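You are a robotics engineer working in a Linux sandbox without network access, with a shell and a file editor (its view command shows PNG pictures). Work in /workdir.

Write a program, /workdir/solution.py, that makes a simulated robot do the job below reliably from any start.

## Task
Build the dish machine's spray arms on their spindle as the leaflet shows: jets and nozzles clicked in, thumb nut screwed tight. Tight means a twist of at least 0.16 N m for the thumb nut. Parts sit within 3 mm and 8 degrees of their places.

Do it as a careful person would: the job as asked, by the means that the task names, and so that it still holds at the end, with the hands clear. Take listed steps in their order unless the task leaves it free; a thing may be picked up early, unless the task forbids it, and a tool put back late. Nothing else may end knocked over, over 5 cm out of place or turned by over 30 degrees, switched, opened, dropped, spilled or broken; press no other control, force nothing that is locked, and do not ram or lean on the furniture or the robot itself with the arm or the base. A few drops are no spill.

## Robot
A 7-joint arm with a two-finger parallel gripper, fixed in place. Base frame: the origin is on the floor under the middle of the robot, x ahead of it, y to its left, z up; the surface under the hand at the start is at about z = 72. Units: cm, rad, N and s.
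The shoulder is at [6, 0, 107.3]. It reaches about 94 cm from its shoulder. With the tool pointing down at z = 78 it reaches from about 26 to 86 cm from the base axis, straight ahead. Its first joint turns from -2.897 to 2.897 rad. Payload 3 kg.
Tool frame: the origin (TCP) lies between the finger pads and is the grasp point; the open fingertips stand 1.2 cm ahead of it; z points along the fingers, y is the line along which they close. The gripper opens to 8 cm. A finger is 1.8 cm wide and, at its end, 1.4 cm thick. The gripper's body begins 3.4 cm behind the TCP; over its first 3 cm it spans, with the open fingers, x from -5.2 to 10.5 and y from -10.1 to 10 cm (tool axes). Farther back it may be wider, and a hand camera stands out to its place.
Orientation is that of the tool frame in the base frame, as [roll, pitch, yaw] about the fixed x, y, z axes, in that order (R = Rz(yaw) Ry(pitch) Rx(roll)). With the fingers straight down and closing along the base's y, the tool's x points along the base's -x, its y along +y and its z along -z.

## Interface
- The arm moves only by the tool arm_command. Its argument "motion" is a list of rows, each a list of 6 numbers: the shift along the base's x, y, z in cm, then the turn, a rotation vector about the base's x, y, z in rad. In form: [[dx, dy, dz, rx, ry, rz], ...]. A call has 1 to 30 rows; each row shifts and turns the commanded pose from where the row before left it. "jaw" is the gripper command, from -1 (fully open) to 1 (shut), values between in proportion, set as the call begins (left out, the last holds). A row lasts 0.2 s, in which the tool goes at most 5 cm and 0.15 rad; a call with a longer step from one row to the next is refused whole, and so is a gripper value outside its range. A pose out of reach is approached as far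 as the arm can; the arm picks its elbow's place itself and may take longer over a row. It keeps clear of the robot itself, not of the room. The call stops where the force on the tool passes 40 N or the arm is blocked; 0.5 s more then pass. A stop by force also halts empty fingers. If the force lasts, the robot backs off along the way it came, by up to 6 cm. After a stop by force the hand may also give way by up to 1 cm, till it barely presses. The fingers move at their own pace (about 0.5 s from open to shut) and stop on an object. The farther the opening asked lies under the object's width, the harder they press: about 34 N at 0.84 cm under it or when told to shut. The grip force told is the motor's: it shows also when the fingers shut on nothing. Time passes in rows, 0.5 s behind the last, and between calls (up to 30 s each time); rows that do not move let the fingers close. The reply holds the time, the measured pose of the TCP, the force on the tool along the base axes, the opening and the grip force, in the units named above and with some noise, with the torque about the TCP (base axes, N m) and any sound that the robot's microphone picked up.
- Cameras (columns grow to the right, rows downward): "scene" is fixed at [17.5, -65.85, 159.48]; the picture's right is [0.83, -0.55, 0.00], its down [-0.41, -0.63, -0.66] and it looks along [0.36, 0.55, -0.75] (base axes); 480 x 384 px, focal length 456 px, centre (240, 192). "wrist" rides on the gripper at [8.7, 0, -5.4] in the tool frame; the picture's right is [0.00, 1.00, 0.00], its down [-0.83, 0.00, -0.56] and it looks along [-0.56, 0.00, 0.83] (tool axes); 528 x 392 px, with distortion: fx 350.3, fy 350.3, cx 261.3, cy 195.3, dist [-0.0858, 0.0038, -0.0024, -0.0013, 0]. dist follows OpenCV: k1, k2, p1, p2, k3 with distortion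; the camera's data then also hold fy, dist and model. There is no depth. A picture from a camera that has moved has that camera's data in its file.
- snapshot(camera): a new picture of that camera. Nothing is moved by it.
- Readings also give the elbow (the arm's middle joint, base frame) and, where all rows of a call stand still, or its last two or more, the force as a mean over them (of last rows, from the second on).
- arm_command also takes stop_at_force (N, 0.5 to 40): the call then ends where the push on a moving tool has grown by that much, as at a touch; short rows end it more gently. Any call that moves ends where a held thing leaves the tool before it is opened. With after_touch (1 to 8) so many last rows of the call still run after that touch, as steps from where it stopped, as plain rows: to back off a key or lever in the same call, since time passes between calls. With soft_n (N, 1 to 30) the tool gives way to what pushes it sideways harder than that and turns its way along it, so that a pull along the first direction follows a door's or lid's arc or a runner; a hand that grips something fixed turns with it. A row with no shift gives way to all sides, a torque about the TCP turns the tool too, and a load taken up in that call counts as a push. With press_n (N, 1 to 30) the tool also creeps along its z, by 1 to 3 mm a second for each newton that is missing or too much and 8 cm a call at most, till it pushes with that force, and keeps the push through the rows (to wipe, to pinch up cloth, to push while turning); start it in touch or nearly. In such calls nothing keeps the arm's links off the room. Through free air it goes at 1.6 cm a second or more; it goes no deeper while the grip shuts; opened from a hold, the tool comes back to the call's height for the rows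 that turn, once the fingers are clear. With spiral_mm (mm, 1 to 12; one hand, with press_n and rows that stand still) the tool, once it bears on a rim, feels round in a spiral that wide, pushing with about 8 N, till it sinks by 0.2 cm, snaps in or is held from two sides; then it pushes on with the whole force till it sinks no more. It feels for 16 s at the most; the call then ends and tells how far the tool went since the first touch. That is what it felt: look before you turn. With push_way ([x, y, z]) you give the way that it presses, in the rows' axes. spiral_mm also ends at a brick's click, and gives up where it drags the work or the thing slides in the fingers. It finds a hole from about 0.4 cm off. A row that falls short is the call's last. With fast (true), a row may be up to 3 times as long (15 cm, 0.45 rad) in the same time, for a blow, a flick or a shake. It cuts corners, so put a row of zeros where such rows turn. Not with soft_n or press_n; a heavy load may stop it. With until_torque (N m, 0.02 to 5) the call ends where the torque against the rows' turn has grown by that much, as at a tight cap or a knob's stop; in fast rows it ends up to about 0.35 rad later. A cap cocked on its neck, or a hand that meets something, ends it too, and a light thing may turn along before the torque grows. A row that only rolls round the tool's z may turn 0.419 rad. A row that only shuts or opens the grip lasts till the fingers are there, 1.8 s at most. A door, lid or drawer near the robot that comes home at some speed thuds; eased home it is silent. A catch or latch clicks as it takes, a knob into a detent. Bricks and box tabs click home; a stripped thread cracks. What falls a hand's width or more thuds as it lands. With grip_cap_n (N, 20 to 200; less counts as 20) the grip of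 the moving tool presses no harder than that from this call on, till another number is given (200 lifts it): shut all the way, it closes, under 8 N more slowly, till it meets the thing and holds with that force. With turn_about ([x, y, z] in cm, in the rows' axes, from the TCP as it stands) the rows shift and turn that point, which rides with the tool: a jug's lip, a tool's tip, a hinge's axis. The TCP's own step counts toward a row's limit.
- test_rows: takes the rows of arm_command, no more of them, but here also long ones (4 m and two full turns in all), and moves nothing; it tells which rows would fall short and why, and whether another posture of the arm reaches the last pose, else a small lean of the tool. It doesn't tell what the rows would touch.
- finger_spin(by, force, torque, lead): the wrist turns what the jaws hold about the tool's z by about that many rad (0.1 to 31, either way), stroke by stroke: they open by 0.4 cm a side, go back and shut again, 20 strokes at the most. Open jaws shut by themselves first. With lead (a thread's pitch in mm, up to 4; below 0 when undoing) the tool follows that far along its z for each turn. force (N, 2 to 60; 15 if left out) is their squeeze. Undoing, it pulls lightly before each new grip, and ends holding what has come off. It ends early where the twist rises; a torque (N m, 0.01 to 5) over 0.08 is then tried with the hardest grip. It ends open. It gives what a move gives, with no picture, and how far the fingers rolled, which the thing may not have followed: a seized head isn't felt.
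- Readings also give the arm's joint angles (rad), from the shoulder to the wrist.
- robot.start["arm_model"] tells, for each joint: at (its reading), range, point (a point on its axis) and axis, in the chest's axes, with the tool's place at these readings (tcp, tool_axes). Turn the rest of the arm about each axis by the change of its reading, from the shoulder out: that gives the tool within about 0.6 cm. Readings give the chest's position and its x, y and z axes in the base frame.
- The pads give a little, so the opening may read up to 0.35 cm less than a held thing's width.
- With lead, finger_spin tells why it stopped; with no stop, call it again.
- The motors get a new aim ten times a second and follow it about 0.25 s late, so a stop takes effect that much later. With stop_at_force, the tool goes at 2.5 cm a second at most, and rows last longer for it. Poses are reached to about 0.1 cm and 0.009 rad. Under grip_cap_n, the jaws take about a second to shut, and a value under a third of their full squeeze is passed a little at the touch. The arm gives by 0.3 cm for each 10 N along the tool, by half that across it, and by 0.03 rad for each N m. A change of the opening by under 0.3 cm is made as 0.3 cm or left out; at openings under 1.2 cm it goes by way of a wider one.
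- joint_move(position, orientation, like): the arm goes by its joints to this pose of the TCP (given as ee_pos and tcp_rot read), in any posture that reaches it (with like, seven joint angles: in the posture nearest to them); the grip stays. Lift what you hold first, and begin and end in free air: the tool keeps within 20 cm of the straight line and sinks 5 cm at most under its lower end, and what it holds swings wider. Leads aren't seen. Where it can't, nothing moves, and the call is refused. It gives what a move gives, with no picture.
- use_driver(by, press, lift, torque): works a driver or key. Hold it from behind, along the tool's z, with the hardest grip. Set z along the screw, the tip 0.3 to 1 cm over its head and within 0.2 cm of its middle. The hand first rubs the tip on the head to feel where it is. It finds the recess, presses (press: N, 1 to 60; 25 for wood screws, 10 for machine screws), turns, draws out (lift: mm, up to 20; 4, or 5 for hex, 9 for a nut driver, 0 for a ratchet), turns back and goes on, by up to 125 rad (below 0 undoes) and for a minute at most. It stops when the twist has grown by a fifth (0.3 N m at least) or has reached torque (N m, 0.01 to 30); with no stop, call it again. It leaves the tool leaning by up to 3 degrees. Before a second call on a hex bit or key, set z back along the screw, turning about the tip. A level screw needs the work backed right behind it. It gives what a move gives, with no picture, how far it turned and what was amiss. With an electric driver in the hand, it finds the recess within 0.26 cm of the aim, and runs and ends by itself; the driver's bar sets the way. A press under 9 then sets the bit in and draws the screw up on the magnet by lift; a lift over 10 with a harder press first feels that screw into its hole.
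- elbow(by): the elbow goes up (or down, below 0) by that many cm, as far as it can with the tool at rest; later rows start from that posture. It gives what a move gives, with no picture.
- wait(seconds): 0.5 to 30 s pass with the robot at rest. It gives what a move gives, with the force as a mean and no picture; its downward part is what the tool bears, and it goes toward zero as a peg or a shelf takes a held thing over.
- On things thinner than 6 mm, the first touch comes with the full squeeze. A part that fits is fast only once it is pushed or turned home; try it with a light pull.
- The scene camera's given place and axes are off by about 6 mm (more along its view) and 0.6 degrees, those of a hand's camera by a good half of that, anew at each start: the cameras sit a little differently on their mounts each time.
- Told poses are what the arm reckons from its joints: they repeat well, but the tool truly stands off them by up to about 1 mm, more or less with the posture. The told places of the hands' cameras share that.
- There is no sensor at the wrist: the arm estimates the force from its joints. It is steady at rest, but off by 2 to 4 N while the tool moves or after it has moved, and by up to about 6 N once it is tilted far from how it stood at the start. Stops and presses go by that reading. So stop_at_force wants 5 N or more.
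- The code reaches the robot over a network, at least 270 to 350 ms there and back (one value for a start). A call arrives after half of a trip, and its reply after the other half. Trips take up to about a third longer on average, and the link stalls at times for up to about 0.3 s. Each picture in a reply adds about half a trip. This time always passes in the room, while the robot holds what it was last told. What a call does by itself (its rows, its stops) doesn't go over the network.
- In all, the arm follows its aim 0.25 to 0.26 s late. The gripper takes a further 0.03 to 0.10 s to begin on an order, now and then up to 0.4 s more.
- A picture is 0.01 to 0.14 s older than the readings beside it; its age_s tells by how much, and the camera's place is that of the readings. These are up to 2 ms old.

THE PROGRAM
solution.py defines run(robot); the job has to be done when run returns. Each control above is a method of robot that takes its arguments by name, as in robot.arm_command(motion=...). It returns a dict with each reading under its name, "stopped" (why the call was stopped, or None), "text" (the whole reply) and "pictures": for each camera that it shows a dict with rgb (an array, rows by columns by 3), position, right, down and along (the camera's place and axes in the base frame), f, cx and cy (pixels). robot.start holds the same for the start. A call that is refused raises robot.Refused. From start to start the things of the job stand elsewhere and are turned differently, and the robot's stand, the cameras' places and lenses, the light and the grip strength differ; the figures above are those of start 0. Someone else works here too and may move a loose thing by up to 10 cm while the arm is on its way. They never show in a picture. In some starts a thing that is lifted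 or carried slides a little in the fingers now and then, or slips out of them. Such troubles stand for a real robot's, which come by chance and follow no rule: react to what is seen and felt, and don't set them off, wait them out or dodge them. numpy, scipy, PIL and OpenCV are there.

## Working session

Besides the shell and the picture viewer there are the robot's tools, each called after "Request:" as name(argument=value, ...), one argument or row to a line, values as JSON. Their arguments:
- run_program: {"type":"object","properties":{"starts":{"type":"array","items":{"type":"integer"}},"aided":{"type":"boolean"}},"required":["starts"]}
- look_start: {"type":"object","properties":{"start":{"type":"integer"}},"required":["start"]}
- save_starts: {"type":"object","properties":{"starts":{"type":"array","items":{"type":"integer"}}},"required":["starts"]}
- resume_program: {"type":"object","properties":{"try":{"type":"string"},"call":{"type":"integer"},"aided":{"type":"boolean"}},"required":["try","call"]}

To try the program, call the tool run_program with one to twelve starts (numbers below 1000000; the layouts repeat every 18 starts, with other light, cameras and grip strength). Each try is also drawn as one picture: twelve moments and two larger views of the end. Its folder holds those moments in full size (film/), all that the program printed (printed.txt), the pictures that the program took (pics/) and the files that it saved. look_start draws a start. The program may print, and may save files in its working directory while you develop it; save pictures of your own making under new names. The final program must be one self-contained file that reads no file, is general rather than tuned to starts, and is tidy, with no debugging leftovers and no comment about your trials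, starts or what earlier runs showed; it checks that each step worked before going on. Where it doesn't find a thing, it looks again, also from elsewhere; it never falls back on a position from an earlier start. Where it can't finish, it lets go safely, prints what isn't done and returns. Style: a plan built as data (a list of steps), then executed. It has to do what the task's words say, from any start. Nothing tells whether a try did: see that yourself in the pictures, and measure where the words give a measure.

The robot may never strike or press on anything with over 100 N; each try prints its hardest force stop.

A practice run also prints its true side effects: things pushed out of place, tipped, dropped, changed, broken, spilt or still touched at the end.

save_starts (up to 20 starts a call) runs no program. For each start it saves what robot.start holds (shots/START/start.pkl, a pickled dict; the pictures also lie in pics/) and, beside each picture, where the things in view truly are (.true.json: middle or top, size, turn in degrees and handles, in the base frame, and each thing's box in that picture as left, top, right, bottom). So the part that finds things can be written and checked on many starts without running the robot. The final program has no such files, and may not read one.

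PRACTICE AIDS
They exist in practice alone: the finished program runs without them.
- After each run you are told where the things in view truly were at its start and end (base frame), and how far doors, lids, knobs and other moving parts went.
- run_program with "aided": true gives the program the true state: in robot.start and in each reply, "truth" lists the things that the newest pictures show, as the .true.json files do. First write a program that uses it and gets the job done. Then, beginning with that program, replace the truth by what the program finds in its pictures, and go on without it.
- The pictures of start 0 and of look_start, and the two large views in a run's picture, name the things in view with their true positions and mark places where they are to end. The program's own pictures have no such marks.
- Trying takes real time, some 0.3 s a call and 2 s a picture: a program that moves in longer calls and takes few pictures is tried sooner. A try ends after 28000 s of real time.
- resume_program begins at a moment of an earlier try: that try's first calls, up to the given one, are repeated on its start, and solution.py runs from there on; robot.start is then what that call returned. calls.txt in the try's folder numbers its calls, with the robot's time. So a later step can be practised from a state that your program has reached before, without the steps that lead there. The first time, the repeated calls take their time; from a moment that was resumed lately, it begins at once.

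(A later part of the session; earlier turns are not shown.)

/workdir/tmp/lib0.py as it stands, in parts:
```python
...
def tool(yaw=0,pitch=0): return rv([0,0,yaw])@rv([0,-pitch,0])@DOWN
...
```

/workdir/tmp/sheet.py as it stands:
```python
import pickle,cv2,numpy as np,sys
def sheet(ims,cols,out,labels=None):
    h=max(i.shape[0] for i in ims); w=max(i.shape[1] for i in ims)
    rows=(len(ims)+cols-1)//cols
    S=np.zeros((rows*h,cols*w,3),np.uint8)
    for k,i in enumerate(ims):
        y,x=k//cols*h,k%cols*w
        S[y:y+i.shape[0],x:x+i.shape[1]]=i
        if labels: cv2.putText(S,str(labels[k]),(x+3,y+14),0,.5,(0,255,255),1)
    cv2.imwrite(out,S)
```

View /workdir/tmp/a.png

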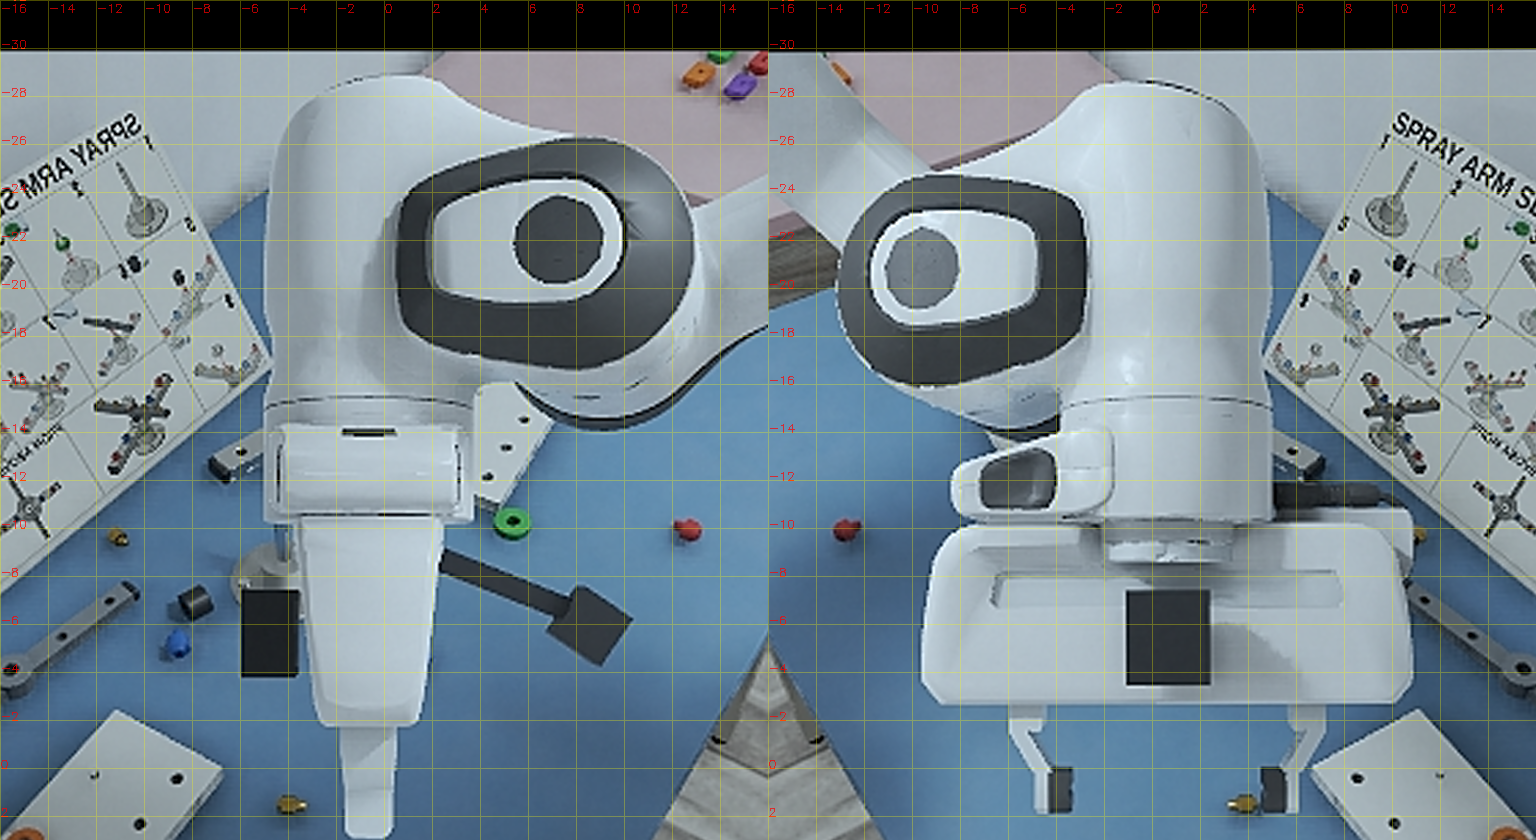

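View /workdir/tmp/b.png

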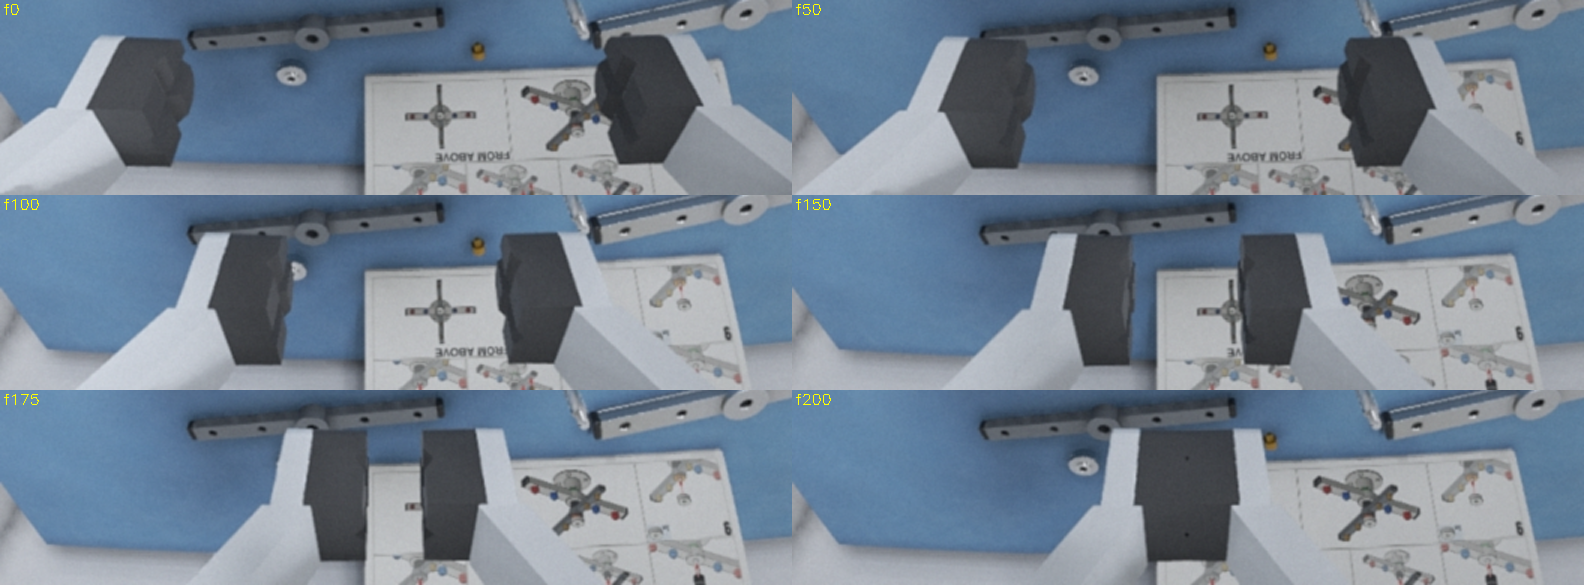

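```bash
cd /workdir && python3 -c "
import sys; sys.path.insert(0,'tmp')
from sheet import *
L=lambda k:pickle.load(open(f'runs/004_start0/p{k}.pkl','rb'))['pic']['rgb'][::-1,::-1,::-1]
z=lambda k,h,s:cv2.resize(L(k)[196-h:196+h,266-h:266+h],None,fx=s,fy=s,interpolation=cv2.INTER_CUBIC)
sheet([z(k,50,3) for k in range(7,20)]+[z(26,75,2),z(28,75,2)],5,'tmp/b.png',list(range(7,20))+[26,28])
sheet([z(k,130,2) for k in (1,2,4)],3,'tmp/a.png')
"
```

```text
(no output)
```

View /workdir/tmp/b.png

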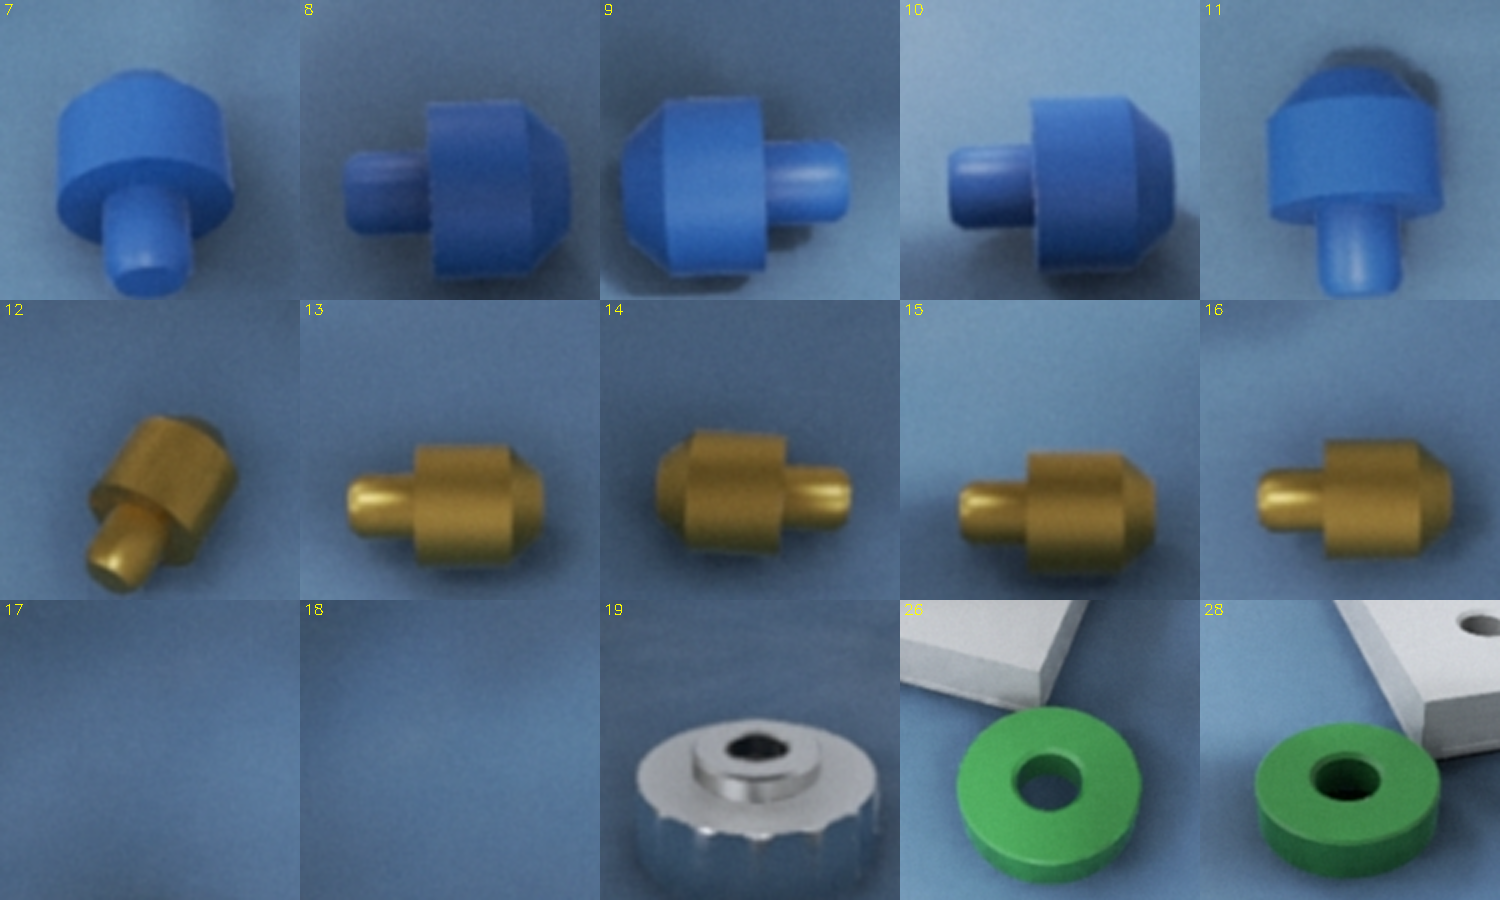

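View /workdir/tmp/a.png

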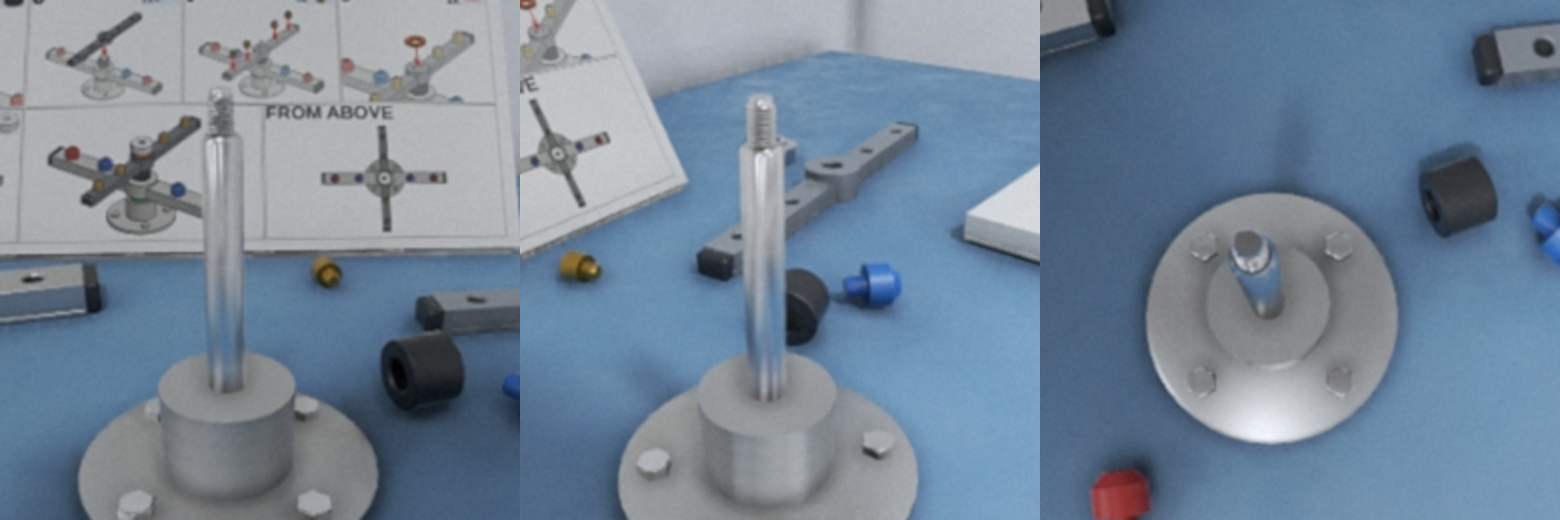

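```bash
cd /workdir
cat > tmp/kin.py <<'E'
import numpy as np,pickle
from scipy.spatial.transform import Rotation as Rot
class Arm:
    def __init__(s,start):
        m=start['arm_model']; s.q0=np.array(m['at']); s.lo,s.hi=np.array(m['range']).T
        s.pt=np.array(m['point'])+start['chest position']; s.ax=np.array(m['axis']); s.ax/=np.linalg.norm(s.ax,axis=1)[:,None]
        s.tcp=np.array(m['tcp'])+start['chest position']; s.R=np.array(m['tool_axes']).T
        s.K=np.array([np.cross(np.eye(3),a) for a in s.ax]); s.K2=s.K@s.K
    def fk(s,q):
        n=len(q); R=np.tile(np.eye(3),(n,1,1)); t=np.zeros((n,3)); P=[];A=[]
        for j in range(7):
            d=q[:,j]-s.q0[j]; Q=np.eye(3)+np.sin(d)[:,None,None]*s.K[j]+(1-np.cos(d))[:,None,None]*s.K2[j]
            p=R@s.pt[j]+t; P.append(p); A.append(R@s.ax[j]); R=R@Q; t=p-R@s.pt[j]
        return R@s.tcp+t,R@s.R,np.stack(P,1),np.stack(A,1)
    def ik(s,p,R,q,it=60,margin=.08):
        q=q.copy()
        for i in range(it):
            pp,RR,P,A=s.fk(q)
            e=np.c_[(p-pp)/40,Rot.from_matrix(R@RR.transpose(0,2,1)).as_rotvec()]
            J=np.concatenate([np.cross(A,pp[:,None]-P)/40,A],2)
            g=np.einsum('nij,nj->ni',J,e)
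            free=~(((q<=s.lo+margin)&(g<0))|((q>=s.hi-margin)&(g>0)))
            J=J*free[...,None]
            dq=np.einsum('nij,nj->ni',J,np.linalg.solve(J.transpose(0,2,1)@J+2e-3*np.eye(6),e[...,None])[...,0])
            dq*=np.minimum(1,.3/(np.abs(dq).max(1)+1e-9))[:,None]
            q=np.clip(q+dq,s.lo+margin,s.hi-margin)
        return q,np.linalg.norm(e,axis=1)
E
cat > tmp/k1.py <<'E'
import sys; sys.path.insert(0,'tmp')
from kin import *; from lib0 import *
import re
s=pickle.load(open('shots/0/start.pkl','rb')); a=Arm(s)
s2=pickle.load(open('shots/15/start.pkl','rb')); print(a.fk(np.array([s2['joint angles']]))[0],s2['ee_pos'])
a2=Arm(s2); q=np.array([[0,0,0,1.57,0,1.57,0]]); print(a.fk(q)[2].round(2),a.fk(q)[0],a2.fk(q)[0],a.fk(q)[1].round(3))
# tool(yaw,pitch): pitch>0 points outward with camera side down ; pitch<0: box side down
rng=np.random.default_rng(0)
for pitch in (-90,-75,-60,40):
  print('pitch',pitch,'columns: heading of fingers, 0=outward')
  H=np.arange(-180,180,15); print('     ',' '.join('%4d'%h for h in H))
  for r in (50,56,62,68,74,80,86):
    row=[]
    for h in H:
        R=tool(np.radians(h+(180 if pitch<0 else 0)),np.radians(pitch))
        n=40; q=np.c_[rng.uniform(-1,1,n),rng.uniform(0,1.2,n),rng.uniform(-1,1,n),rng.uniform(.8,2.5,n),rng.uniform(-2.5,2.5,n),rng.uniform(-.3,2,n),rng.uniform(-3.4,1.9,n)]
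        q,e=a.ik(np.array([r,0,80.]),R,q,40)
        ok=(e<2e-3)&(a.fk(q)[2][:,3,2]>100)
        m=np.minimum(q-a.lo,a.hi-q).min(1)
        row.append('%4.1f'%m[ok].max() if ok.any() else '   -')
    print('%4d '%r,' '.join(row))
E
python3 tmp/k1.py
```

```text
[[ 36.17998498 -31.0470245  106.47757583]] [36.17, -31.06, 106.51]
[[[6.0000e+00 1.0000e-02 1.0728e+02]
  [6.0000e+00 1.0000e-02 1.0728e+02]
  [6.0100e+00 1.0000e-02 1.3888e+02]
  [1.4250e+01 1.0000e-02 1.3888e+02]
  [5.2640e+01 0.0000e+00 1.4716e+02]
  [5.2640e+01 0.0000e+00 1.4716e+02]
  [6.1470e+01 1.0000e-02 1.3647e+02]]] [[6.14803842e+01 1.03501886e-02 1.26472280e+02]] [[ 6.14708698e+01 -4.19868088e-03  1.26501939e+02]] [[[-1.     0.     0.001]
  [ 0.     1.     0.   ]
  [-0.001  0.    -1.   ]]]
pitch -90 columns: heading of fingers, 0=outward
      -180 -165 -150 -135 -120 -105  -90  -75  -60  -45  -30  -15    0   15   30   45   60   75   90  105  120  135  150  165
  50   0.5  0.6  0.6  0.7  0.8  0.8  0.9  0.8  0.7  0.5  0.5  0.4  0.4  0.4  0.5  0.5  0.7  0.8  0.9  0.9  0.8  0.7  0.6  0.6
  56     -    -  0.4  0.5  0.6  0.8  0.8  0.9  0.8  0.7  0.6  0.5  0.4  0.4  0.6  0.7  0.8  0.9  0.8  0.8  0.6  0.5  0.4    -
  62     -    -    -    -  0.5  0.6  0.7  0.8  0.9  0.8  0.8  0.5  0.3  0.5  0.7  0.8  0.9  0.8  0.7  0.6  0.5    -    -    -
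  68     -    -    -    -    -  0.4  0.6  0.7  0.8  0.9  0.7  0.4  0.1  0.4  0.7  0.9  0.8  0.7  0.6  0.4    -    -    -    -
  74     -    -    -    -    -    -  0.4  0.6  0.7  0.8  0.6  0.4  0.2  0.5  0.7  0.8  0.7  0.6  0.4    -    -    -    -    -
  80     -    -    -    -    -    -    -  0.4  0.6  0.7  0.7  0.4  0.1  0.3  0.7  0.7  0.6  0.4    -    -    -    -    -    -
  86     -    -    -    -    -    -    -    -  0.4  0.6  0.6  0.4  0.1  0.4  0.6  0.6  0.4    -    -    -    -    -    -    -
pitch -75 columns: heading of fingers, 0=outward
      -180 -165 -150 -135 -120 -105  -90  -75  -60  -45  -30  -15    0   15   30   45   60   75   90  105  120  135  150  165
  50   0.8  0.8  0.8  0.9  0.9  1.0  0.9  0.7  0.6  0.5  0.4  0.4  0.2  0.3  0.4  0.5  0.6  0.7  0.9  1.0  0.9  0.9  0.8  0.8
  56   0.5  0.6  0.6  0.7  0.8  0.9  1.0  0.9  0.7  0.7  0.6  0.3  0.1  0.3  0.6  0.7  0.7  0.9  1.0  0.9  0.8  0.7  0.6  0.6
  62     -    -    -  0.5  0.7  0.8  0.9  1.0  0.9  0.8  0.6  0.2    -  0.3  0.6  0.8  0.9  1.0  0.9  0.8  0.7  0.5    -    -
  68     -    -    -    -  0.4  0.6  0.8  0.9  1.0  1.0  0.7  0.2    -  0.2  0.7  1.0  1.0  0.9  0.8  0.6  0.4    -    -    -
  74     -    -    -    -    -  0.3  0.6  0.7  0.9  0.9  0.6  0.2    -  0.2  0.7  0.9  0.8  0.7  0.6  0.3    -    -    -    -
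  80     -    -    -    -    -    -  0.3  0.6  0.7  0.8  0.7  0.2    -  0.2  0.7  0.8  0.7  0.6  0.3    -    -    -    -    -
  86     -    -    -    -    -    -    -  0.2  0.5  0.6  0.7  0.3    -  0.3  0.7  0.6  0.5  0.2    -    -    -    -    -    -
pitch -60 columns: heading of fingers, 0=outward
      -180 -165 -150 -135 -120 -105  -90  -75  -60  -45  -30  -15    0   15   30   45   60   75   90  105  120  135  150  165
  50   0.9  1.0  1.0  1.0  1.0  0.9  0.8  0.6  0.5  0.5  0.5  0.1    -  0.1  0.4  0.5  0.5  0.6  0.8  0.9  1.0  1.0  1.0  1.0
  56   0.8  0.8  0.8  0.9  1.0  1.1  1.0  0.8  0.7  0.6  0.5  0.1    -  0.1  0.5  0.7  0.7  0.8  1.0  1.1  1.0  0.9  0.8  0.8
  62   0.5  0.6  0.6  0.7  0.8  0.9  1.0  1.0  0.9  0.8  0.5  0.1    -  0.1  0.5  0.8  0.9  1.0  1.0  0.9  0.8  0.7  0.6  0.6
  68     -    -    -  0.5  0.6  0.8  0.9  1.0  1.0  1.0  0.6  0.2    -  0.2  0.6  1.0  1.0  1.0  0.9  0.8  0.6  0.5    -    -
  74     -    -    -    -    -  0.6  0.7  0.8  0.9  1.0  0.7  0.2    -  0.2  0.7  1.0  0.9  0.8  0.7  0.6    -    -    -    -
  80     -    -    -    -    -    -  0.5  0.7  0.8  0.9  0.8  0.3    -  0.3  0.8  0.9  0.8  0.7  0.5    -    -    -    -    -
  86     -    -    -    -    -    -    -  0.4  0.6  0.7  0.7  0.5  0.2  0.5  0.7  0.7  0.6  0.4    -    -    -    -    -    -
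pitch 40 columns: heading of fingers, 0=outward
      -180 -165 -150 -135 -120 -105  -90  -75  -60  -45  -30  -15    0   15   30   45   60   75   90  105  120  135  150  165
  50   0.9  0.8  0.7  0.5  0.4  0.5  0.6  0.5  0.5  0.5  0.4  0.2  0.1  0.4  0.5  0.6  0.5  0.6  0.7  0.8  0.8  0.9  0.9  0.9
  56   0.8  0.8  0.7  0.5  0.4  0.4  0.3  0.7  0.6  0.5  0.5  0.2  0.3  0.4  0.7  0.7  0.7  0.8  0.8  0.9  1.0  1.1  1.0  0.9
  62   0.7  0.7  0.6  0.5  0.3  0.4  0.5  0.6  0.7  0.6  0.2  0.5  0.5  0.5  0.8  0.8  0.9  0.9  1.0  1.1  1.0  1.0  0.9  0.8
  68   0.6  0.5  0.4  0.3  0.2  0.3  0.5  0.6  0.7  0.6  0.5  0.5  0.5  0.7  0.9  1.0  1.1  1.1  1.0  0.9  0.9  0.8  0.7  0.7
  74     -    -    -  0.1  0.2  0.3  0.4  0.6  0.5  0.7  0.6  0.7  0.7  0.9  1.0  1.0  1.0  0.9  0.9  0.8  0.7  0.5    -    -
  80     -    -    -    -    -  0.2  0.4  0.5  0.5  0.7  0.6  0.5  0.7  0.8  0.9  0.9  0.8  0.8  0.7  0.5    -    -    -    -
  86     -    -    -    -    -    -    -  0.4  0.5  0.6  0.7  0.7  0.7  0.7  0.7  0.7  0.6  0.5    -    -    -    -    -    -
```

```bash
mkdir -p /workdir/src && cd /workdir && cat > tmp/v0.py <<'E'
import numpy as np, cv2, pickle, math
from scipy.spatial.transform import Rotation as Rot
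def rv(v): return Rot.from_rotvec(v).as_matrix()
def unit(v): return v/np.linalg.norm(v,axis=-1,keepdims=True)
MOUNT_P=np.array([8.66,0,-5.32]); _a=unit(np.array([-.562,0,.827])); MOUNT_R=np.c_[[0,1,0],np.cross(_a,[0,1,0]),_a]
class View:
    def __init__(s,pic,gap=8):
        s.pic=pic; s.rgb=pic['rgb']; s.gap=gap
        s.R0=np.c_[pic['right'],pic['down'],pic['along']]; U,_,V=np.linalg.svd(s.R0); s.R0=U@V; s.t0=np.array(pic['position'],float)
        s.f=pic['f']; s.c=np.array([pic['cx'],pic['cy']]); s.dist=np.array(pic.get('dist',np.zeros(5)))
        s.img=np.sqrt(cv2.GaussianBlur(s.rgb.astype('f4'),(0,0),.6)+4)*16
        s.toolR=s.R0@MOUNT_R.T; s.toolp=s.t0-s.toolR@MOUNT_P
        s.calib(np.zeros(6))
    def calib(s,c):
        s.t=s.t0+s.toolR@c[:3]; s.R=s.toolR@rv(c[3:6])@MOUNT_R; s.fs=1+(c[6] if len(c)>6 else 0)
    def project(s,P):
        Q=(P-s.t)@s.R; x,y=Q[...,0]/Q[...,2],Q[...,1]/Q[...,2]; k1,k2,p1,p2,_=s.dist
        r2=x*x+y*y; g=1+k1*r2+k2*r2*r2
        return np.stack([x*g+2*p1*x*y+p2*(r2+2*x*x),y*g+p1*(r2+2*y*y)+2*p2*x*y],-1)*s.f*s.fs+s.c
    def rays(s,uv):
        K=np.array([[s.f,0,s.c[0]],[0,s.f,s.c[1]],[0,0,1]])
        xy=cv2.undistortPoints(np.array(uv,float).reshape(-1,1,2),K,s.dist)[:,0]
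        return unit(np.c_[xy,np.ones(len(xy))]@s.R.T)
    def hit(s,uv,z):
        d=s.rays(uv); return s.t+d*((z-s.t[2])/d[:,2])[:,None]
def lathe_edges(prof,eye,n=48,m=6,off=(0,0,0)):
    prof=np.array(prof,float); off=np.array(off,float); eye=eye-off
    d=np.roll(prof,-1,0)-prof; N=np.c_[d[:,1],-d[:,0]]/(np.linalg.norm(d,axis=1)[:,None]+1e-12)
    rho=np.hypot(eye[0],eye[1]); fe=np.arctan2(eye[1],eye[0]); out=[]
    def lift(rz,ph): return np.stack(np.broadcast_arrays(rz[...,0]*np.cos(ph),rz[...,0]*np.sin(ph),rz[...,1]),-1)
    for i,p in enumerate(prof):
        if p[0]>1e-6:
            ph=fe+(np.arange(n)+.5)*2*np.pi/n
            out.append((lift(p,ph),np.c_[-np.sin(ph),np.cos(ph),0*ph],lift(N[i-1],ph),lift(N[i],ph)))
        if N[i,0]>.3:
            c=np.clip((p[0]-N[i,1]*(eye[2]-p[1])/N[i,0])/rho,-1,1)
            for sg in (1,-1):
                ph=np.full(m,fe+sg*np.arccos(c)); q=p+d[i]*((np.arange(m)+1)/(m+1))[:,None]
                e=.05 if abs(c)<1 else 0
                out.append((lift(q,ph),unit(lift(d[i],ph)),lift(N[i],ph-sg*e)*(e>0),lift(N[i],ph+sg*e)*(e>0)))
    P,T,A,B=[np.concatenate(x) for x in zip(*out)]
    return P+off,T,A,B
def lathe_inside(prof,Q,eps=.01):
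    prof=np.array(prof,float); r=np.hypot(Q[...,0],Q[...,1]); z=Q[...,2]; ins=np.zeros(r.shape,bool)
    for a,b in zip(prof,np.roll(prof,-1,0)):
        if abs(a[1]-b[1])>1e-9:
            ins^=((a[1]>z)!=(b[1]>z))&(r+eps<a[0]+(z-a[1])*(b[0]-a[0])/(b[1]-a[1]))
    return ins
def search(v,uv,n,L,img=None,sig=None):
    img=v.img if img is None else img
    s=np.arange(-L-1,L+1.01,.5); t=np.c_[-n[:,1],n[:,0]]
    pr=0
    for o in (-1,0,1):
        X=(uv[:,None]+n[:,None]*s[:,None]+t[:,None]*o).astype('f4')
        pr=pr+cv2.remap(img,X[...,0],X[...,1],cv2.INTER_LINEAR)/3
    g=np.linalg.norm(pr[:,2:]-pr[:,:-2],axis=2); s=s[1:-1]
    pk=(g[:,1:-1]>=g[:,2:])&(g[:,1:-1]>=g[:,:-2]); sc=pk*np.sqrt(g[:,1:-1])*np.exp(-.5*(s[1:-1]/(sig or L*.6))**2)
    k=sc.argmax(1)+1; i=np.arange(len(k)); a,b,c=g[i,k-1],g[i,k],g[i,k+1]
    return s[k]+.25*np.clip((a-c)/(a-2*b+c-1e-6),-1,1),b*(sc.max(1)>0)
def frame(p,axis):
    z=unit(np.array(axis,float)); x=unit(np.cross([.1,.2,.97] if abs(z[2])<.7 else [0,1,0],z)); return np.c_[x,np.cross(z,x),z],np.array(p,float)
def load(f):
    d=pickle.load(open(f,'rb')); v=View(d['pic'],d['gap']); v.d=d; return v
E
cat > tmp/m1.py <<'E'
import sys; sys.path.insert(0,'tmp')
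from v0 import *; from sheet import sheet
from scipy.optimize import least_squares
V=[load(f'runs/004_start0/p{k}.pkl') for k in range(29)]
for v in V[:8]: print(np.round(v.toolp-v.d['p'],2),np.round(Rot.from_matrix(v.toolR@v.d['R'].T).as_rotvec(),4))
up=np.array([0,0,1.])
def lying(a): return frame([a[0],a[1],a[2]],[np.cos(a[3]),np.sin(a[3]),0])
def jet(d): return [(0,-d[0]),(d[1]-.13,-d[0]),(d[1],-d[0]+.17),(d[1],0),(d[2],0),(d[2],d[3]),(d[4],d[5]),(0,d[5])]
O={'jet':dict(views=[7,8,9,10,11],x=[50.9,-6.9,73.05,.05, 1.0,.5,1.05,1.15,.55,1.6],pose=lambda x:lying(x),prof=lambda x:jet(x[4:])),
 'noz':dict(views=[12,13,14,15,16],x=[51.95,-25.55,72.75,2.62, .8,.39,.73,1.15,.4,1.5],pose=lambda x:lying(x),prof=lambda x:jet(x[4:])),
 'bear':dict(views=[26,27,28],x=[52.3,11.9,72,1.8,1.0,.7],pose=lambda x:frame(x[:3],up),prof=lambda x:[(x[5],0),(x[3],0),(x[3],x[4]),(x[5],x[4])]),
 'spin':dict(views=[0,1,2,3,4,5,6],x=[66.8,-7.2,72,4.8,.5,2.2,3.5,.6,11.6,.38,13.0],pose=lambda x:frame(x[:3],up),prof=lambda x:[(0,0),(x[3],0),(x[3],x[4]),(x[5],x[4]),(x[5],x[6]),(x[7],x[6]),(x[7],x[8]),(x[9],x[8]),(x[9],x[10]),(0,x[10])]),
}
def world(o,x,v):
    R,p=o['pose'](x); P,T,A,B=lathe_edges(o['prof'](x),R.T@(v.t-p)); return P@R.T+p,T@R.T,A@R.T,B@R.T,P,R,p
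def vis(o,x,v):
    W,T,A,B,P,R,p=world(o,x,v); e=unit(v.t-W); ok=((A*e).sum(1)>0)|((B*e).sum(1)>0)
    Q=P[:,None]+(e@R)[:,None]*np.geomspace(.12,8,30)[:,None]
    ok&=~lathe_inside(o['prof'](x),Q).any(1); uv=v.project(W); t=unit(v.project(W+T*.01)-uv)
    ok&=(uv[:,0]>8)&(uv[:,0]<520)&(uv[:,1]>8)&(uv[:,1]<384)
    return ok,uv,np.c_[t[:,1],-t[:,0]]
def draw(o,v,S=4,h=50):
    ok,uv,n=vis(o,o['x'],v); c=((uv[ok].max(0)+uv[ok].min(0))/2).astype(int)
    im=cv2.getRectSubPix(v.rgb[:,:,::-1].copy(),(2*h+1,2*h+1),(float(c[0]),float(c[1]))); im=cv2.resize(im,None,fx=S,fy=S,interpolation=cv2.INTER_CUBIC)
    for q in uv[ok]: cv2.circle(im,tuple(np.round((q-c+h+.5)*S-.5).astype(int).tolist()),1,(0,255,255),-1)
    return im[::-1,::-1]
if __name__=='__main__':
  sheet([draw(O['jet'],V[k],3) for k in (7,8,9,11)]+[draw(O['bear'],V[28],2,75)]+[draw(O['spin'],V[k],1,150) for k in (0,1,2,4,5)],5,'tmp/a.png')
E
python3 tmp/m1.py
```

```text
[-0.02 -0.   -0.01] [-0.0009  0.0006  0.0004]
[-0.14  0.05 -0.08] [-0.0002  0.0006  0.0004]
[-0.06  0.05 -0.  ] [0.0003 0.0021 0.0005]
[-0.1   0.01 -0.03] [0.0003 0.0008 0.0018]
[-0.03 -0.01 -0.04] [ 0.0006 -0.0002  0.0016]
[-0.04  0.    0.01] [0.0002 0.0009 0.001 ]
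[-0.04  0.08 -0.04] [-0.0017  0.0035  0.0051]
[-0.06  0.02 -0.01] [-0.0006 -0.0016  0.0008]
```

View /workdir/tmp/a.png

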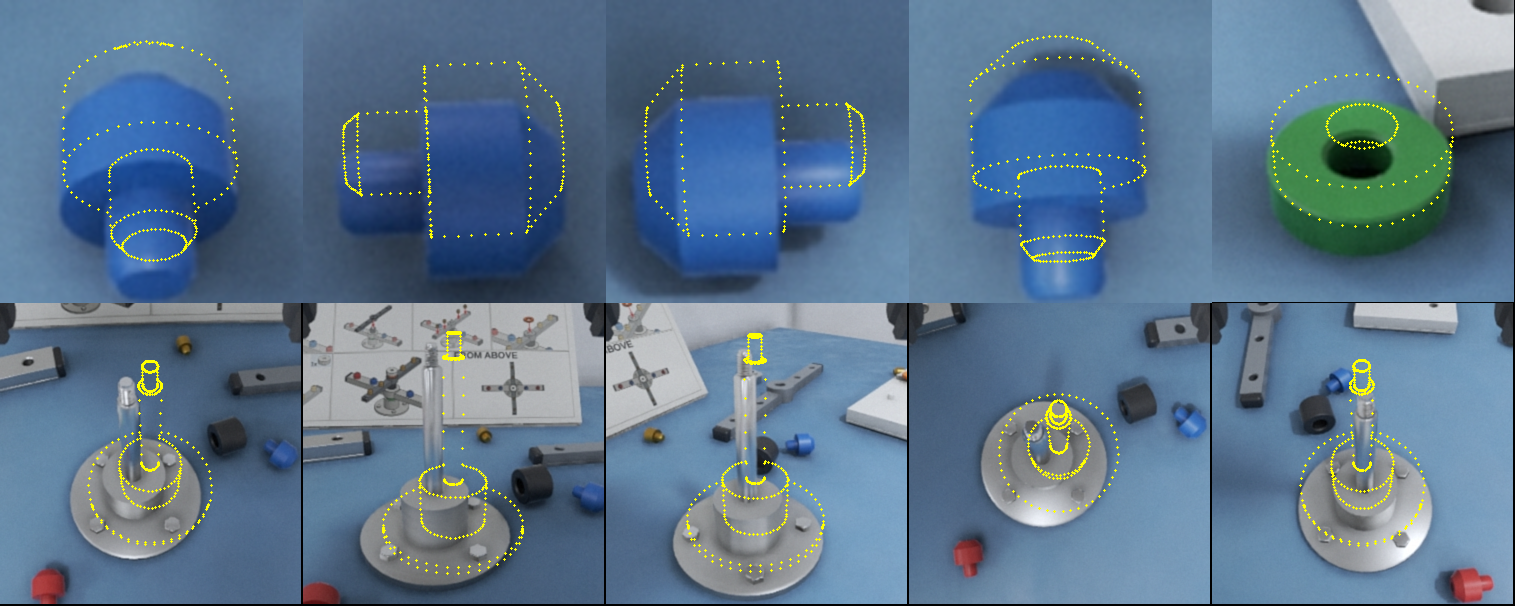

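```bash
cd /workdir && cat > tmp/m2.py <<'E'
import sys; sys.path.insert(0,'tmp')
from m1 import *
cal=np.array([-.4,0,-.27,0,0,0,0]); O['spin']['x'][:2]=[66.5,-6.2]
for o in O.values(): o['x']=np.array(o['x'],float)
names=list(O)
def unpack(X):
    for v in V: v.calib(X[:7])
    k=7; out={}
    for n in names: out[n]=X[k:k+len(O[n]['x'])]; k+=len(O[n]['x'])
    return out
X=np.concatenate([cal]+[O[n]['x'] for n in names]); X0=X.copy()
sig=np.concatenate([[1,1,1,.02,.02,.02,1e-4]]+[[5]*3+[.3]*(len(O[n]['x'])-3) for n in names])
for it,L in enumerate([9,7,6,5,4,3,3,2.5,2.5]):
    xs=unpack(X); C=[]
    for n in names:
        for k in O[n]['views']:
            ok,uv,nn=vis(O[n],xs[n],V[k]); d,g=search(V[k],uv[ok],nn[ok],L)
            C.append((n,k,ok,uv[ok]+nn[ok]*d[:,None],nn[ok],np.clip((g-2)/10,0,1)))
    def res(X,parts=False):
        xs=unpack(X); r=[w*((V[k].project(world(O[n],xs[n],V[k])[0][ok])-t)*nn).sum(1) for n,k,ok,t,nn,w in C]
        if parts: return r
        return np.concatenate(r+[(X-X0)/sig*(6 if it<3 else .5)])
    X=least_squares(res,X,loss='cauchy',f_scale=L/4,max_nfev=6,x_scale=sig).x
    print(L,np.round(X[:7],4))
xs=unpack(X)
for n in names: O[n]['x']=xs[n]; print(n,np.round(xs[n],3))
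print([round(float(np.median(abs(r))),2) for r in res(X,True)])
pickle.dump((X[:7],xs),open('tmp/cal0.pkl','wb'))
sheet([draw(O['jet'],V[k],3) for k in (7,8,9,11)]+[draw(O['bear'],V[28],2,75)]+[draw(O['spin'],V[k],1,150) for k in (0,1,2,4)]+[draw(O['noz'],V[13],3)],5,'tmp/a.png')
E
time python3 tmp/m2.py
```

```text
[-0.02 -0.   -0.01] [-0.0009  0.0006  0.0004]
[-0.14  0.05 -0.08] [-0.0002  0.0006  0.0004]
[-0.06  0.05 -0.  ] [0.0003 0.0021 0.0005]
[-0.1   0.01 -0.03] [0.0003 0.0008 0.0018]
[-0.03 -0.01 -0.04] [ 0.0006 -0.0002  0.0016]
[-0.04  0.    0.01] [0.0002 0.0009 0.001 ]
[-0.04  0.08 -0.04] [-0.0017  0.0035  0.0051]
[-0.06  0.02 -0.01] [-0.0006 -0.0016  0.0008]Traceback (most recent call last):
  File "/workdir/tmp/m2.py", line 23, in <module>
    X=least_squares(res,X,loss='cauchy',f_scale=L/4,max_nfev=6,x_scale=sig).x
      ~~~~~~~~~~~~~^^^^^^^^^^^^^^^^^^^^^^^^^^^^^^^^^^^^^^^^^^^^^^^^^^^^^^^^
    return func(*args, **kwargs)
    result = trf(vector_fun.fun, vector_fun.jac, x0, f0, J0, lb, ub, ftol, xtol,
                 gtol, max_nfev, x_scale, loss_function, tr_solver,
                 tr_options.copy(), verbose, callback=callback_wrapped)
    return trf_no_bounds(
        fun, jac, x0, f0, J0, ftol, xtol, gtol, max_nfev, x_scale,
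        loss_function, tr_solver, tr_options, verbose, callback=callback)
    f_new = fun(x_new)
    self._update_fun()
    ~~~~~~~~~~~~~~~~^^
    self.f = self.fun_wrapped(xp_copy(self.x))
             ~~~~~~~~~~~~~~~~^^^^^^^^^^^^^^^^^
    return np.atleast_1d(self.fun(x))
                         ~~~~~~~~^^^
    return self.f(x, *self.args, **self.kwargs)
           ~~~~~~^^^^^^^^^^^^^^^^^^^^^^^^^^^^^^
  File "/workdir/tmp/m2.py", line 20, in res
    xs=unpack(X); r=[w*((V[k].project(world(O[n],xs[n],V[k])[0][ok])-t)*nn).sum(1) for n,k,ok,t,nn,w in C]
                                      ~~~~~~~~~~~~~~~~~~~~~~~~~^^^^
IndexError: boolean index did not match indexed array along axis 0; size of axis is 420 but size of corresponding boolean axis is 432

real	0m2.609s
user	0m2.396s
sys	0m0.142s
```

View /workdir/tmp/a.png

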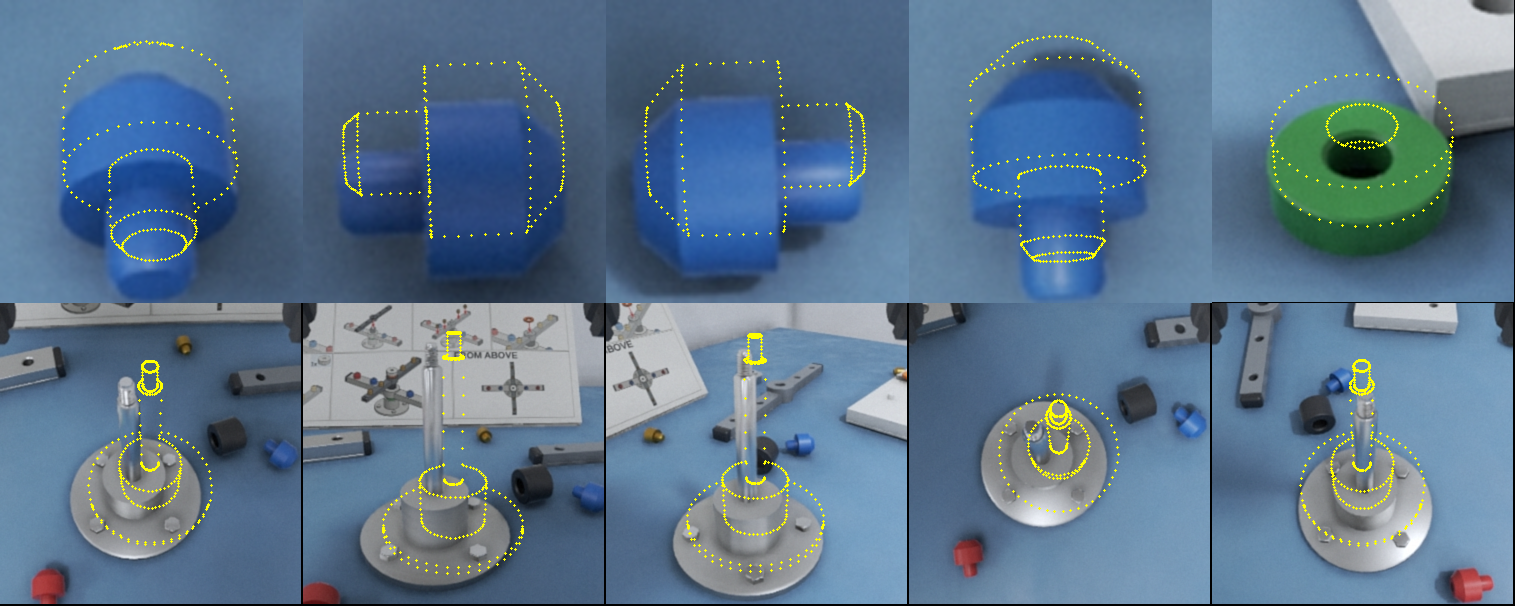

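```bash
cd /workdir && python3 - <<'E'
s=open('tmp/v0.py').read()
s=s.replace("if N[i,0]>.3:","if True:").replace("/N[i,0])/rho","/max(N[i,0],1e-3))/rho").replace("e=.05 if abs(c)<1 else 0","e=.05 if abs(c)<1 and N[i,0]>.3 else 0")
open('tmp/v0.py','w').write(s)
s=open('tmp/m1.py').read()
s=s.replace("for v in V[:8]: print","for v in V[:0]: print")
open('tmp/m1.py','w').write(s)
E
time python3 tmp/m2.py
```

```text
9 [-0.3684 -0.057  -0.238   0.003  -0.0026 -0.0061  0.    ]
7 [-0.3662 -0.0566 -0.2354  0.003  -0.0026 -0.0061  0.    ]
6 [-0.2952 -0.0688 -0.4344 -0.0008  0.     -0.0013 -0.    ]
5 [ 1.6920e-01 -5.9600e-02 -1.1579e+00 -9.0000e-04 -6.0000e-04  1.0000e-04
 -0.0000e+00]
4 [ 3.015e-01 -6.080e-02 -1.387e+00 -1.200e-03 -2.000e-04  8.000e-04
 -0.000e+00]
3 [ 1.1470e-01 -5.9800e-02 -1.0894e+00 -1.3000e-03 -4.0000e-04  1.1000e-03
 -0.0000e+00]
3 [ 1.0620e-01 -6.0400e-02 -1.0806e+00 -1.4000e-03 -3.0000e-04  1.1000e-03
 -0.0000e+00]
2.5 [ 5.800e-02 -6.250e-02 -1.012e+00 -1.200e-03 -2.000e-04  6.000e-04
 -0.000e+00]
2.5 [ 1.1060e-01 -6.2800e-02 -1.1016e+00 -1.3000e-03 -2.0000e-04  8.0000e-04
 -0.0000e+00]
jet [ 5.0901e+01 -6.9370e+00  7.3101e+01  4.3000e-02  1.0970e+00  5.5000e-01
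  1.1440e+00  1.2250e+00  5.9700e-01  1.7710e+00]
noz [ 52.142 -25.77   72.743   2.635   0.671   0.517   0.782   1.376   0.288
   1.871]
bear [52.289 11.851 71.947  1.972  0.917  0.703]
spin [ 6.6444e+01 -5.9800e+00  7.2096e+01  5.3200e+00  2.0000e-03  2.3240e+00
  3.1830e+00  5.7500e-01  1.1742e+01  3.7400e-01  1.3116e+01]
[0.21, 0.27, 0.23, 0.34, 0.24, 0.22, 0.14, 0.42, 0.11, 0.36, 0.21, 0.13, 0.38, 0.6, 0.25, 0.28, 0.34, 0.36, 0.22, 0.29]
real	1m7.234s
user	1m10.349s
sys	0m0.124s
```

View /workdir/tmp/a.png

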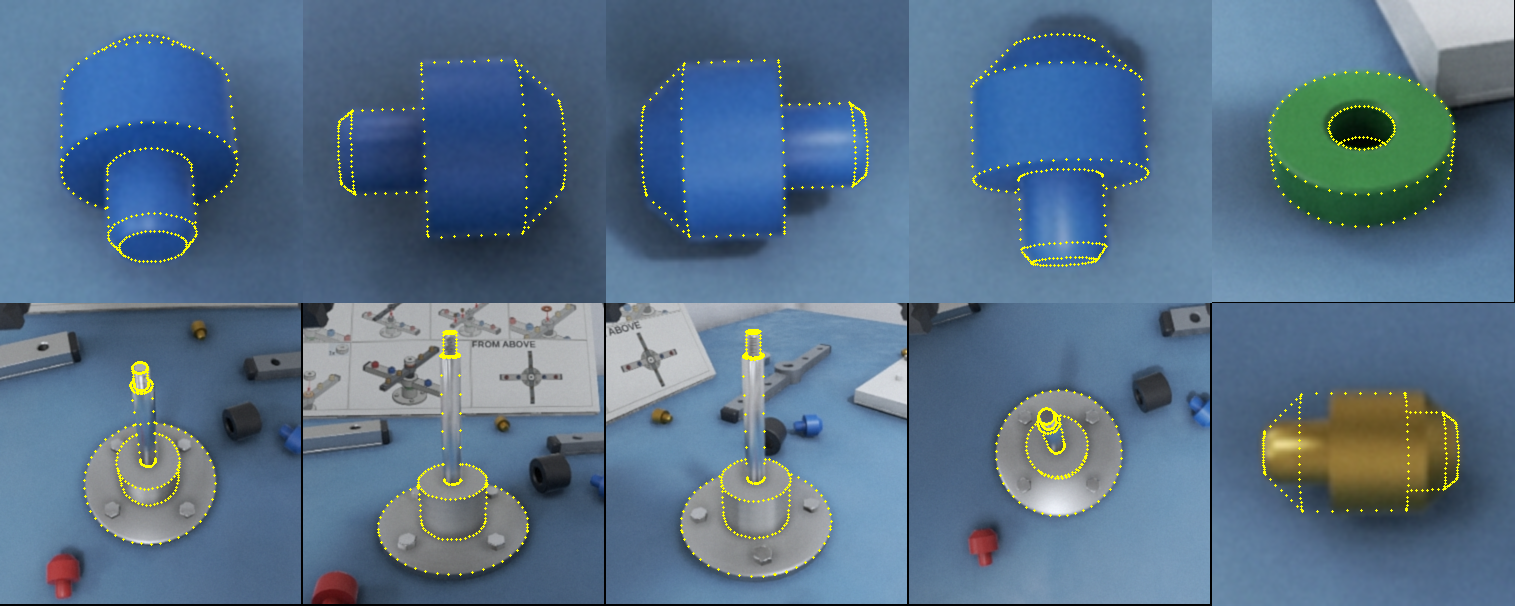

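```bash
cd /workdir && cat > tmp/m3.py <<'E'
import sys; sys.path.insert(0,'tmp')
from m1 import *
cal=np.array([-.37,-.06,-.26,0,0,0,0])
O['spin']['x']=[66.44,-5.98,72,5.0,.4,2.2,3.3,.55,11.5,.36,12.8]
O['noz']['x']=[51.45,-25.35,72.73,2.635-np.pi,.8,.38,.73,1.15,.4,1.5]
O['jet']['x']=[50.9,-6.94,73.05,.043, 1.0,.5,1.05,1.12,.55,1.6]
for o in O.values(): o['x']=np.array(o['x'],float)
names=list(O)
def unpack(X):
    k=7; out={}
    for n in names: out[n]=X[k:k+len(O[n]['x'])]; k+=len(O[n]['x'])
    return out
X=np.concatenate([cal]+[O[n]['x'] for n in names]); X0=X.copy()
S={'jet':[5,5,.05,.3,.1,.1,.002,.1,.1,.1],'noz':[5,5,.05,.3,.1,.1,.1,.1,.1,.1],'bear':[5,5,.05,.002,.1,.1],'spin':[5,5,.05]+[.3]*8}
sig=np.concatenate([[1,1,1,.02,.02,.02,1e-5]]+[S[n] for n in names])
for it,L in enumerate([7,6,5,4,3,3,2.5,2.5]):
    xs=unpack(X); H=np.diag(1/sig**2)*(9 if it>2 else 100); b=-H@(X-X0); k0=7; med=[]
    for n in names:
        m=len(xs[n])
        for k in O[n]['views']:
            v=V[k]; v.calib(X[:7]); ok,uv,nn=vis(O[n],xs[n],v); d,g=search(v,uv[ok],nn[ok],L)
            w=np.clip((g-2)/10,0,1)/(1+(d/(L/3))**2); J=np.zeros((ok.sum(),len(X))); W=world(O[n],xs[n],v)[0][ok]
            for j in range(m):
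                x=xs[n].copy(); x[j]+=1e-4; J[:,k0+j]=((v.project(world(O[n],x,v)[0][ok])-uv[ok])*nn[ok]).sum(1)/1e-4
            for j in range(7):
                c=X[:7].copy(); c[j]+=1e-4; v.calib(c); J[:,j]=((v.project(W)-uv[ok])*nn[ok]).sum(1)/1e-4
            H+=J.T@(J*w[:,None]); b+=J.T@(w*d); med.append(round(float(np.median(abs(d))),2))
        k0+=m
    X=X+np.linalg.solve(H,b)
print(np.round(X[:7],4),med)
xs=unpack(X)
for v in V: v.calib(X[:7])
np.set_printoptions(suppress=True)
for n in names: O[n]['x']=xs[n]; print(n,np.round(xs[n],3))
pickle.dump((X[:7],xs),open('tmp/cal0.pkl','wb'))
def ortho(v,c,ex,ey,w,h,S):
    A,B=np.meshgrid(np.arange(-w,w,1/S),np.arange(-h,h,1/S)); uv=v.project(np.array(c)+A[...,None]*np.array(ex)+B[...,None]*np.array(ey)).astype('f4')
    im=cv2.remap(v.rgb[:,:,::-1].copy(),uv[...,0],uv[...,1],cv2.INTER_CUBIC); o=im.copy()
    for x in range(-int(w),int(w)+1): cv2.line(o,(int((x+w)*S),0),(int((x+w)*S),2000),(0,255,255),1); cv2.putText(im,str(x),(int((x+w)*S),12),0,.4,(0,0,255))
    for y in range(-int(h),int(h)+1): cv2.line(o,(0,int((y+h)*S)),(2000,int((y+h)*S)),(0,255,255),1); cv2.putText(im,str(y),(0,int((y+h)*S)),0,.4,(0,0,255))
    return cv2.addWeighted(im,.75,o,.25,0)
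def ar(v,c,yaw): a=np.radians(yaw); return ortho(v,c,[np.cos(a),np.sin(a),0],[np.sin(a),-np.cos(a),0],17,3,45)
sheet([ar(V[24],[76.1,16.5,74.0],-74),ar(V[23],[76.1,16.5,74.0],-74),ar(V[21],[79.2,-28.4,73.6],-82)],1,'tmp/a.png')
E
time python3 tmp/m3.py
```

```text
[-0.5265 -0.0394  0.0185 -0.001  -0.0021  0.0021 -0.    ] [0.3, 0.43, 0.56, 0.53, 0.4, 0.3, 0.28, 0.41, 0.39, 0.8, 0.28, 0.27, 0.36, 0.71, 0.47, 0.52, 0.46, 0.42, 0.42, 0.41]
jet [50.915 -6.928 73.044  0.039  1.001  0.503  1.05   1.113  0.547  1.609]
noz [ 51.304 -25.29   72.729  -0.508   0.81    0.381   0.711   1.118   0.347
   1.506]
bear [52.274 11.854 71.984  1.8    0.861  0.647]
spin [66.47  -6.053 71.995  5.021  0.462  2.195  3.451  0.516 11.56   0.407
 12.673]
real	0m5.306s
user	0m4.883s
sys	0m0.324s
```

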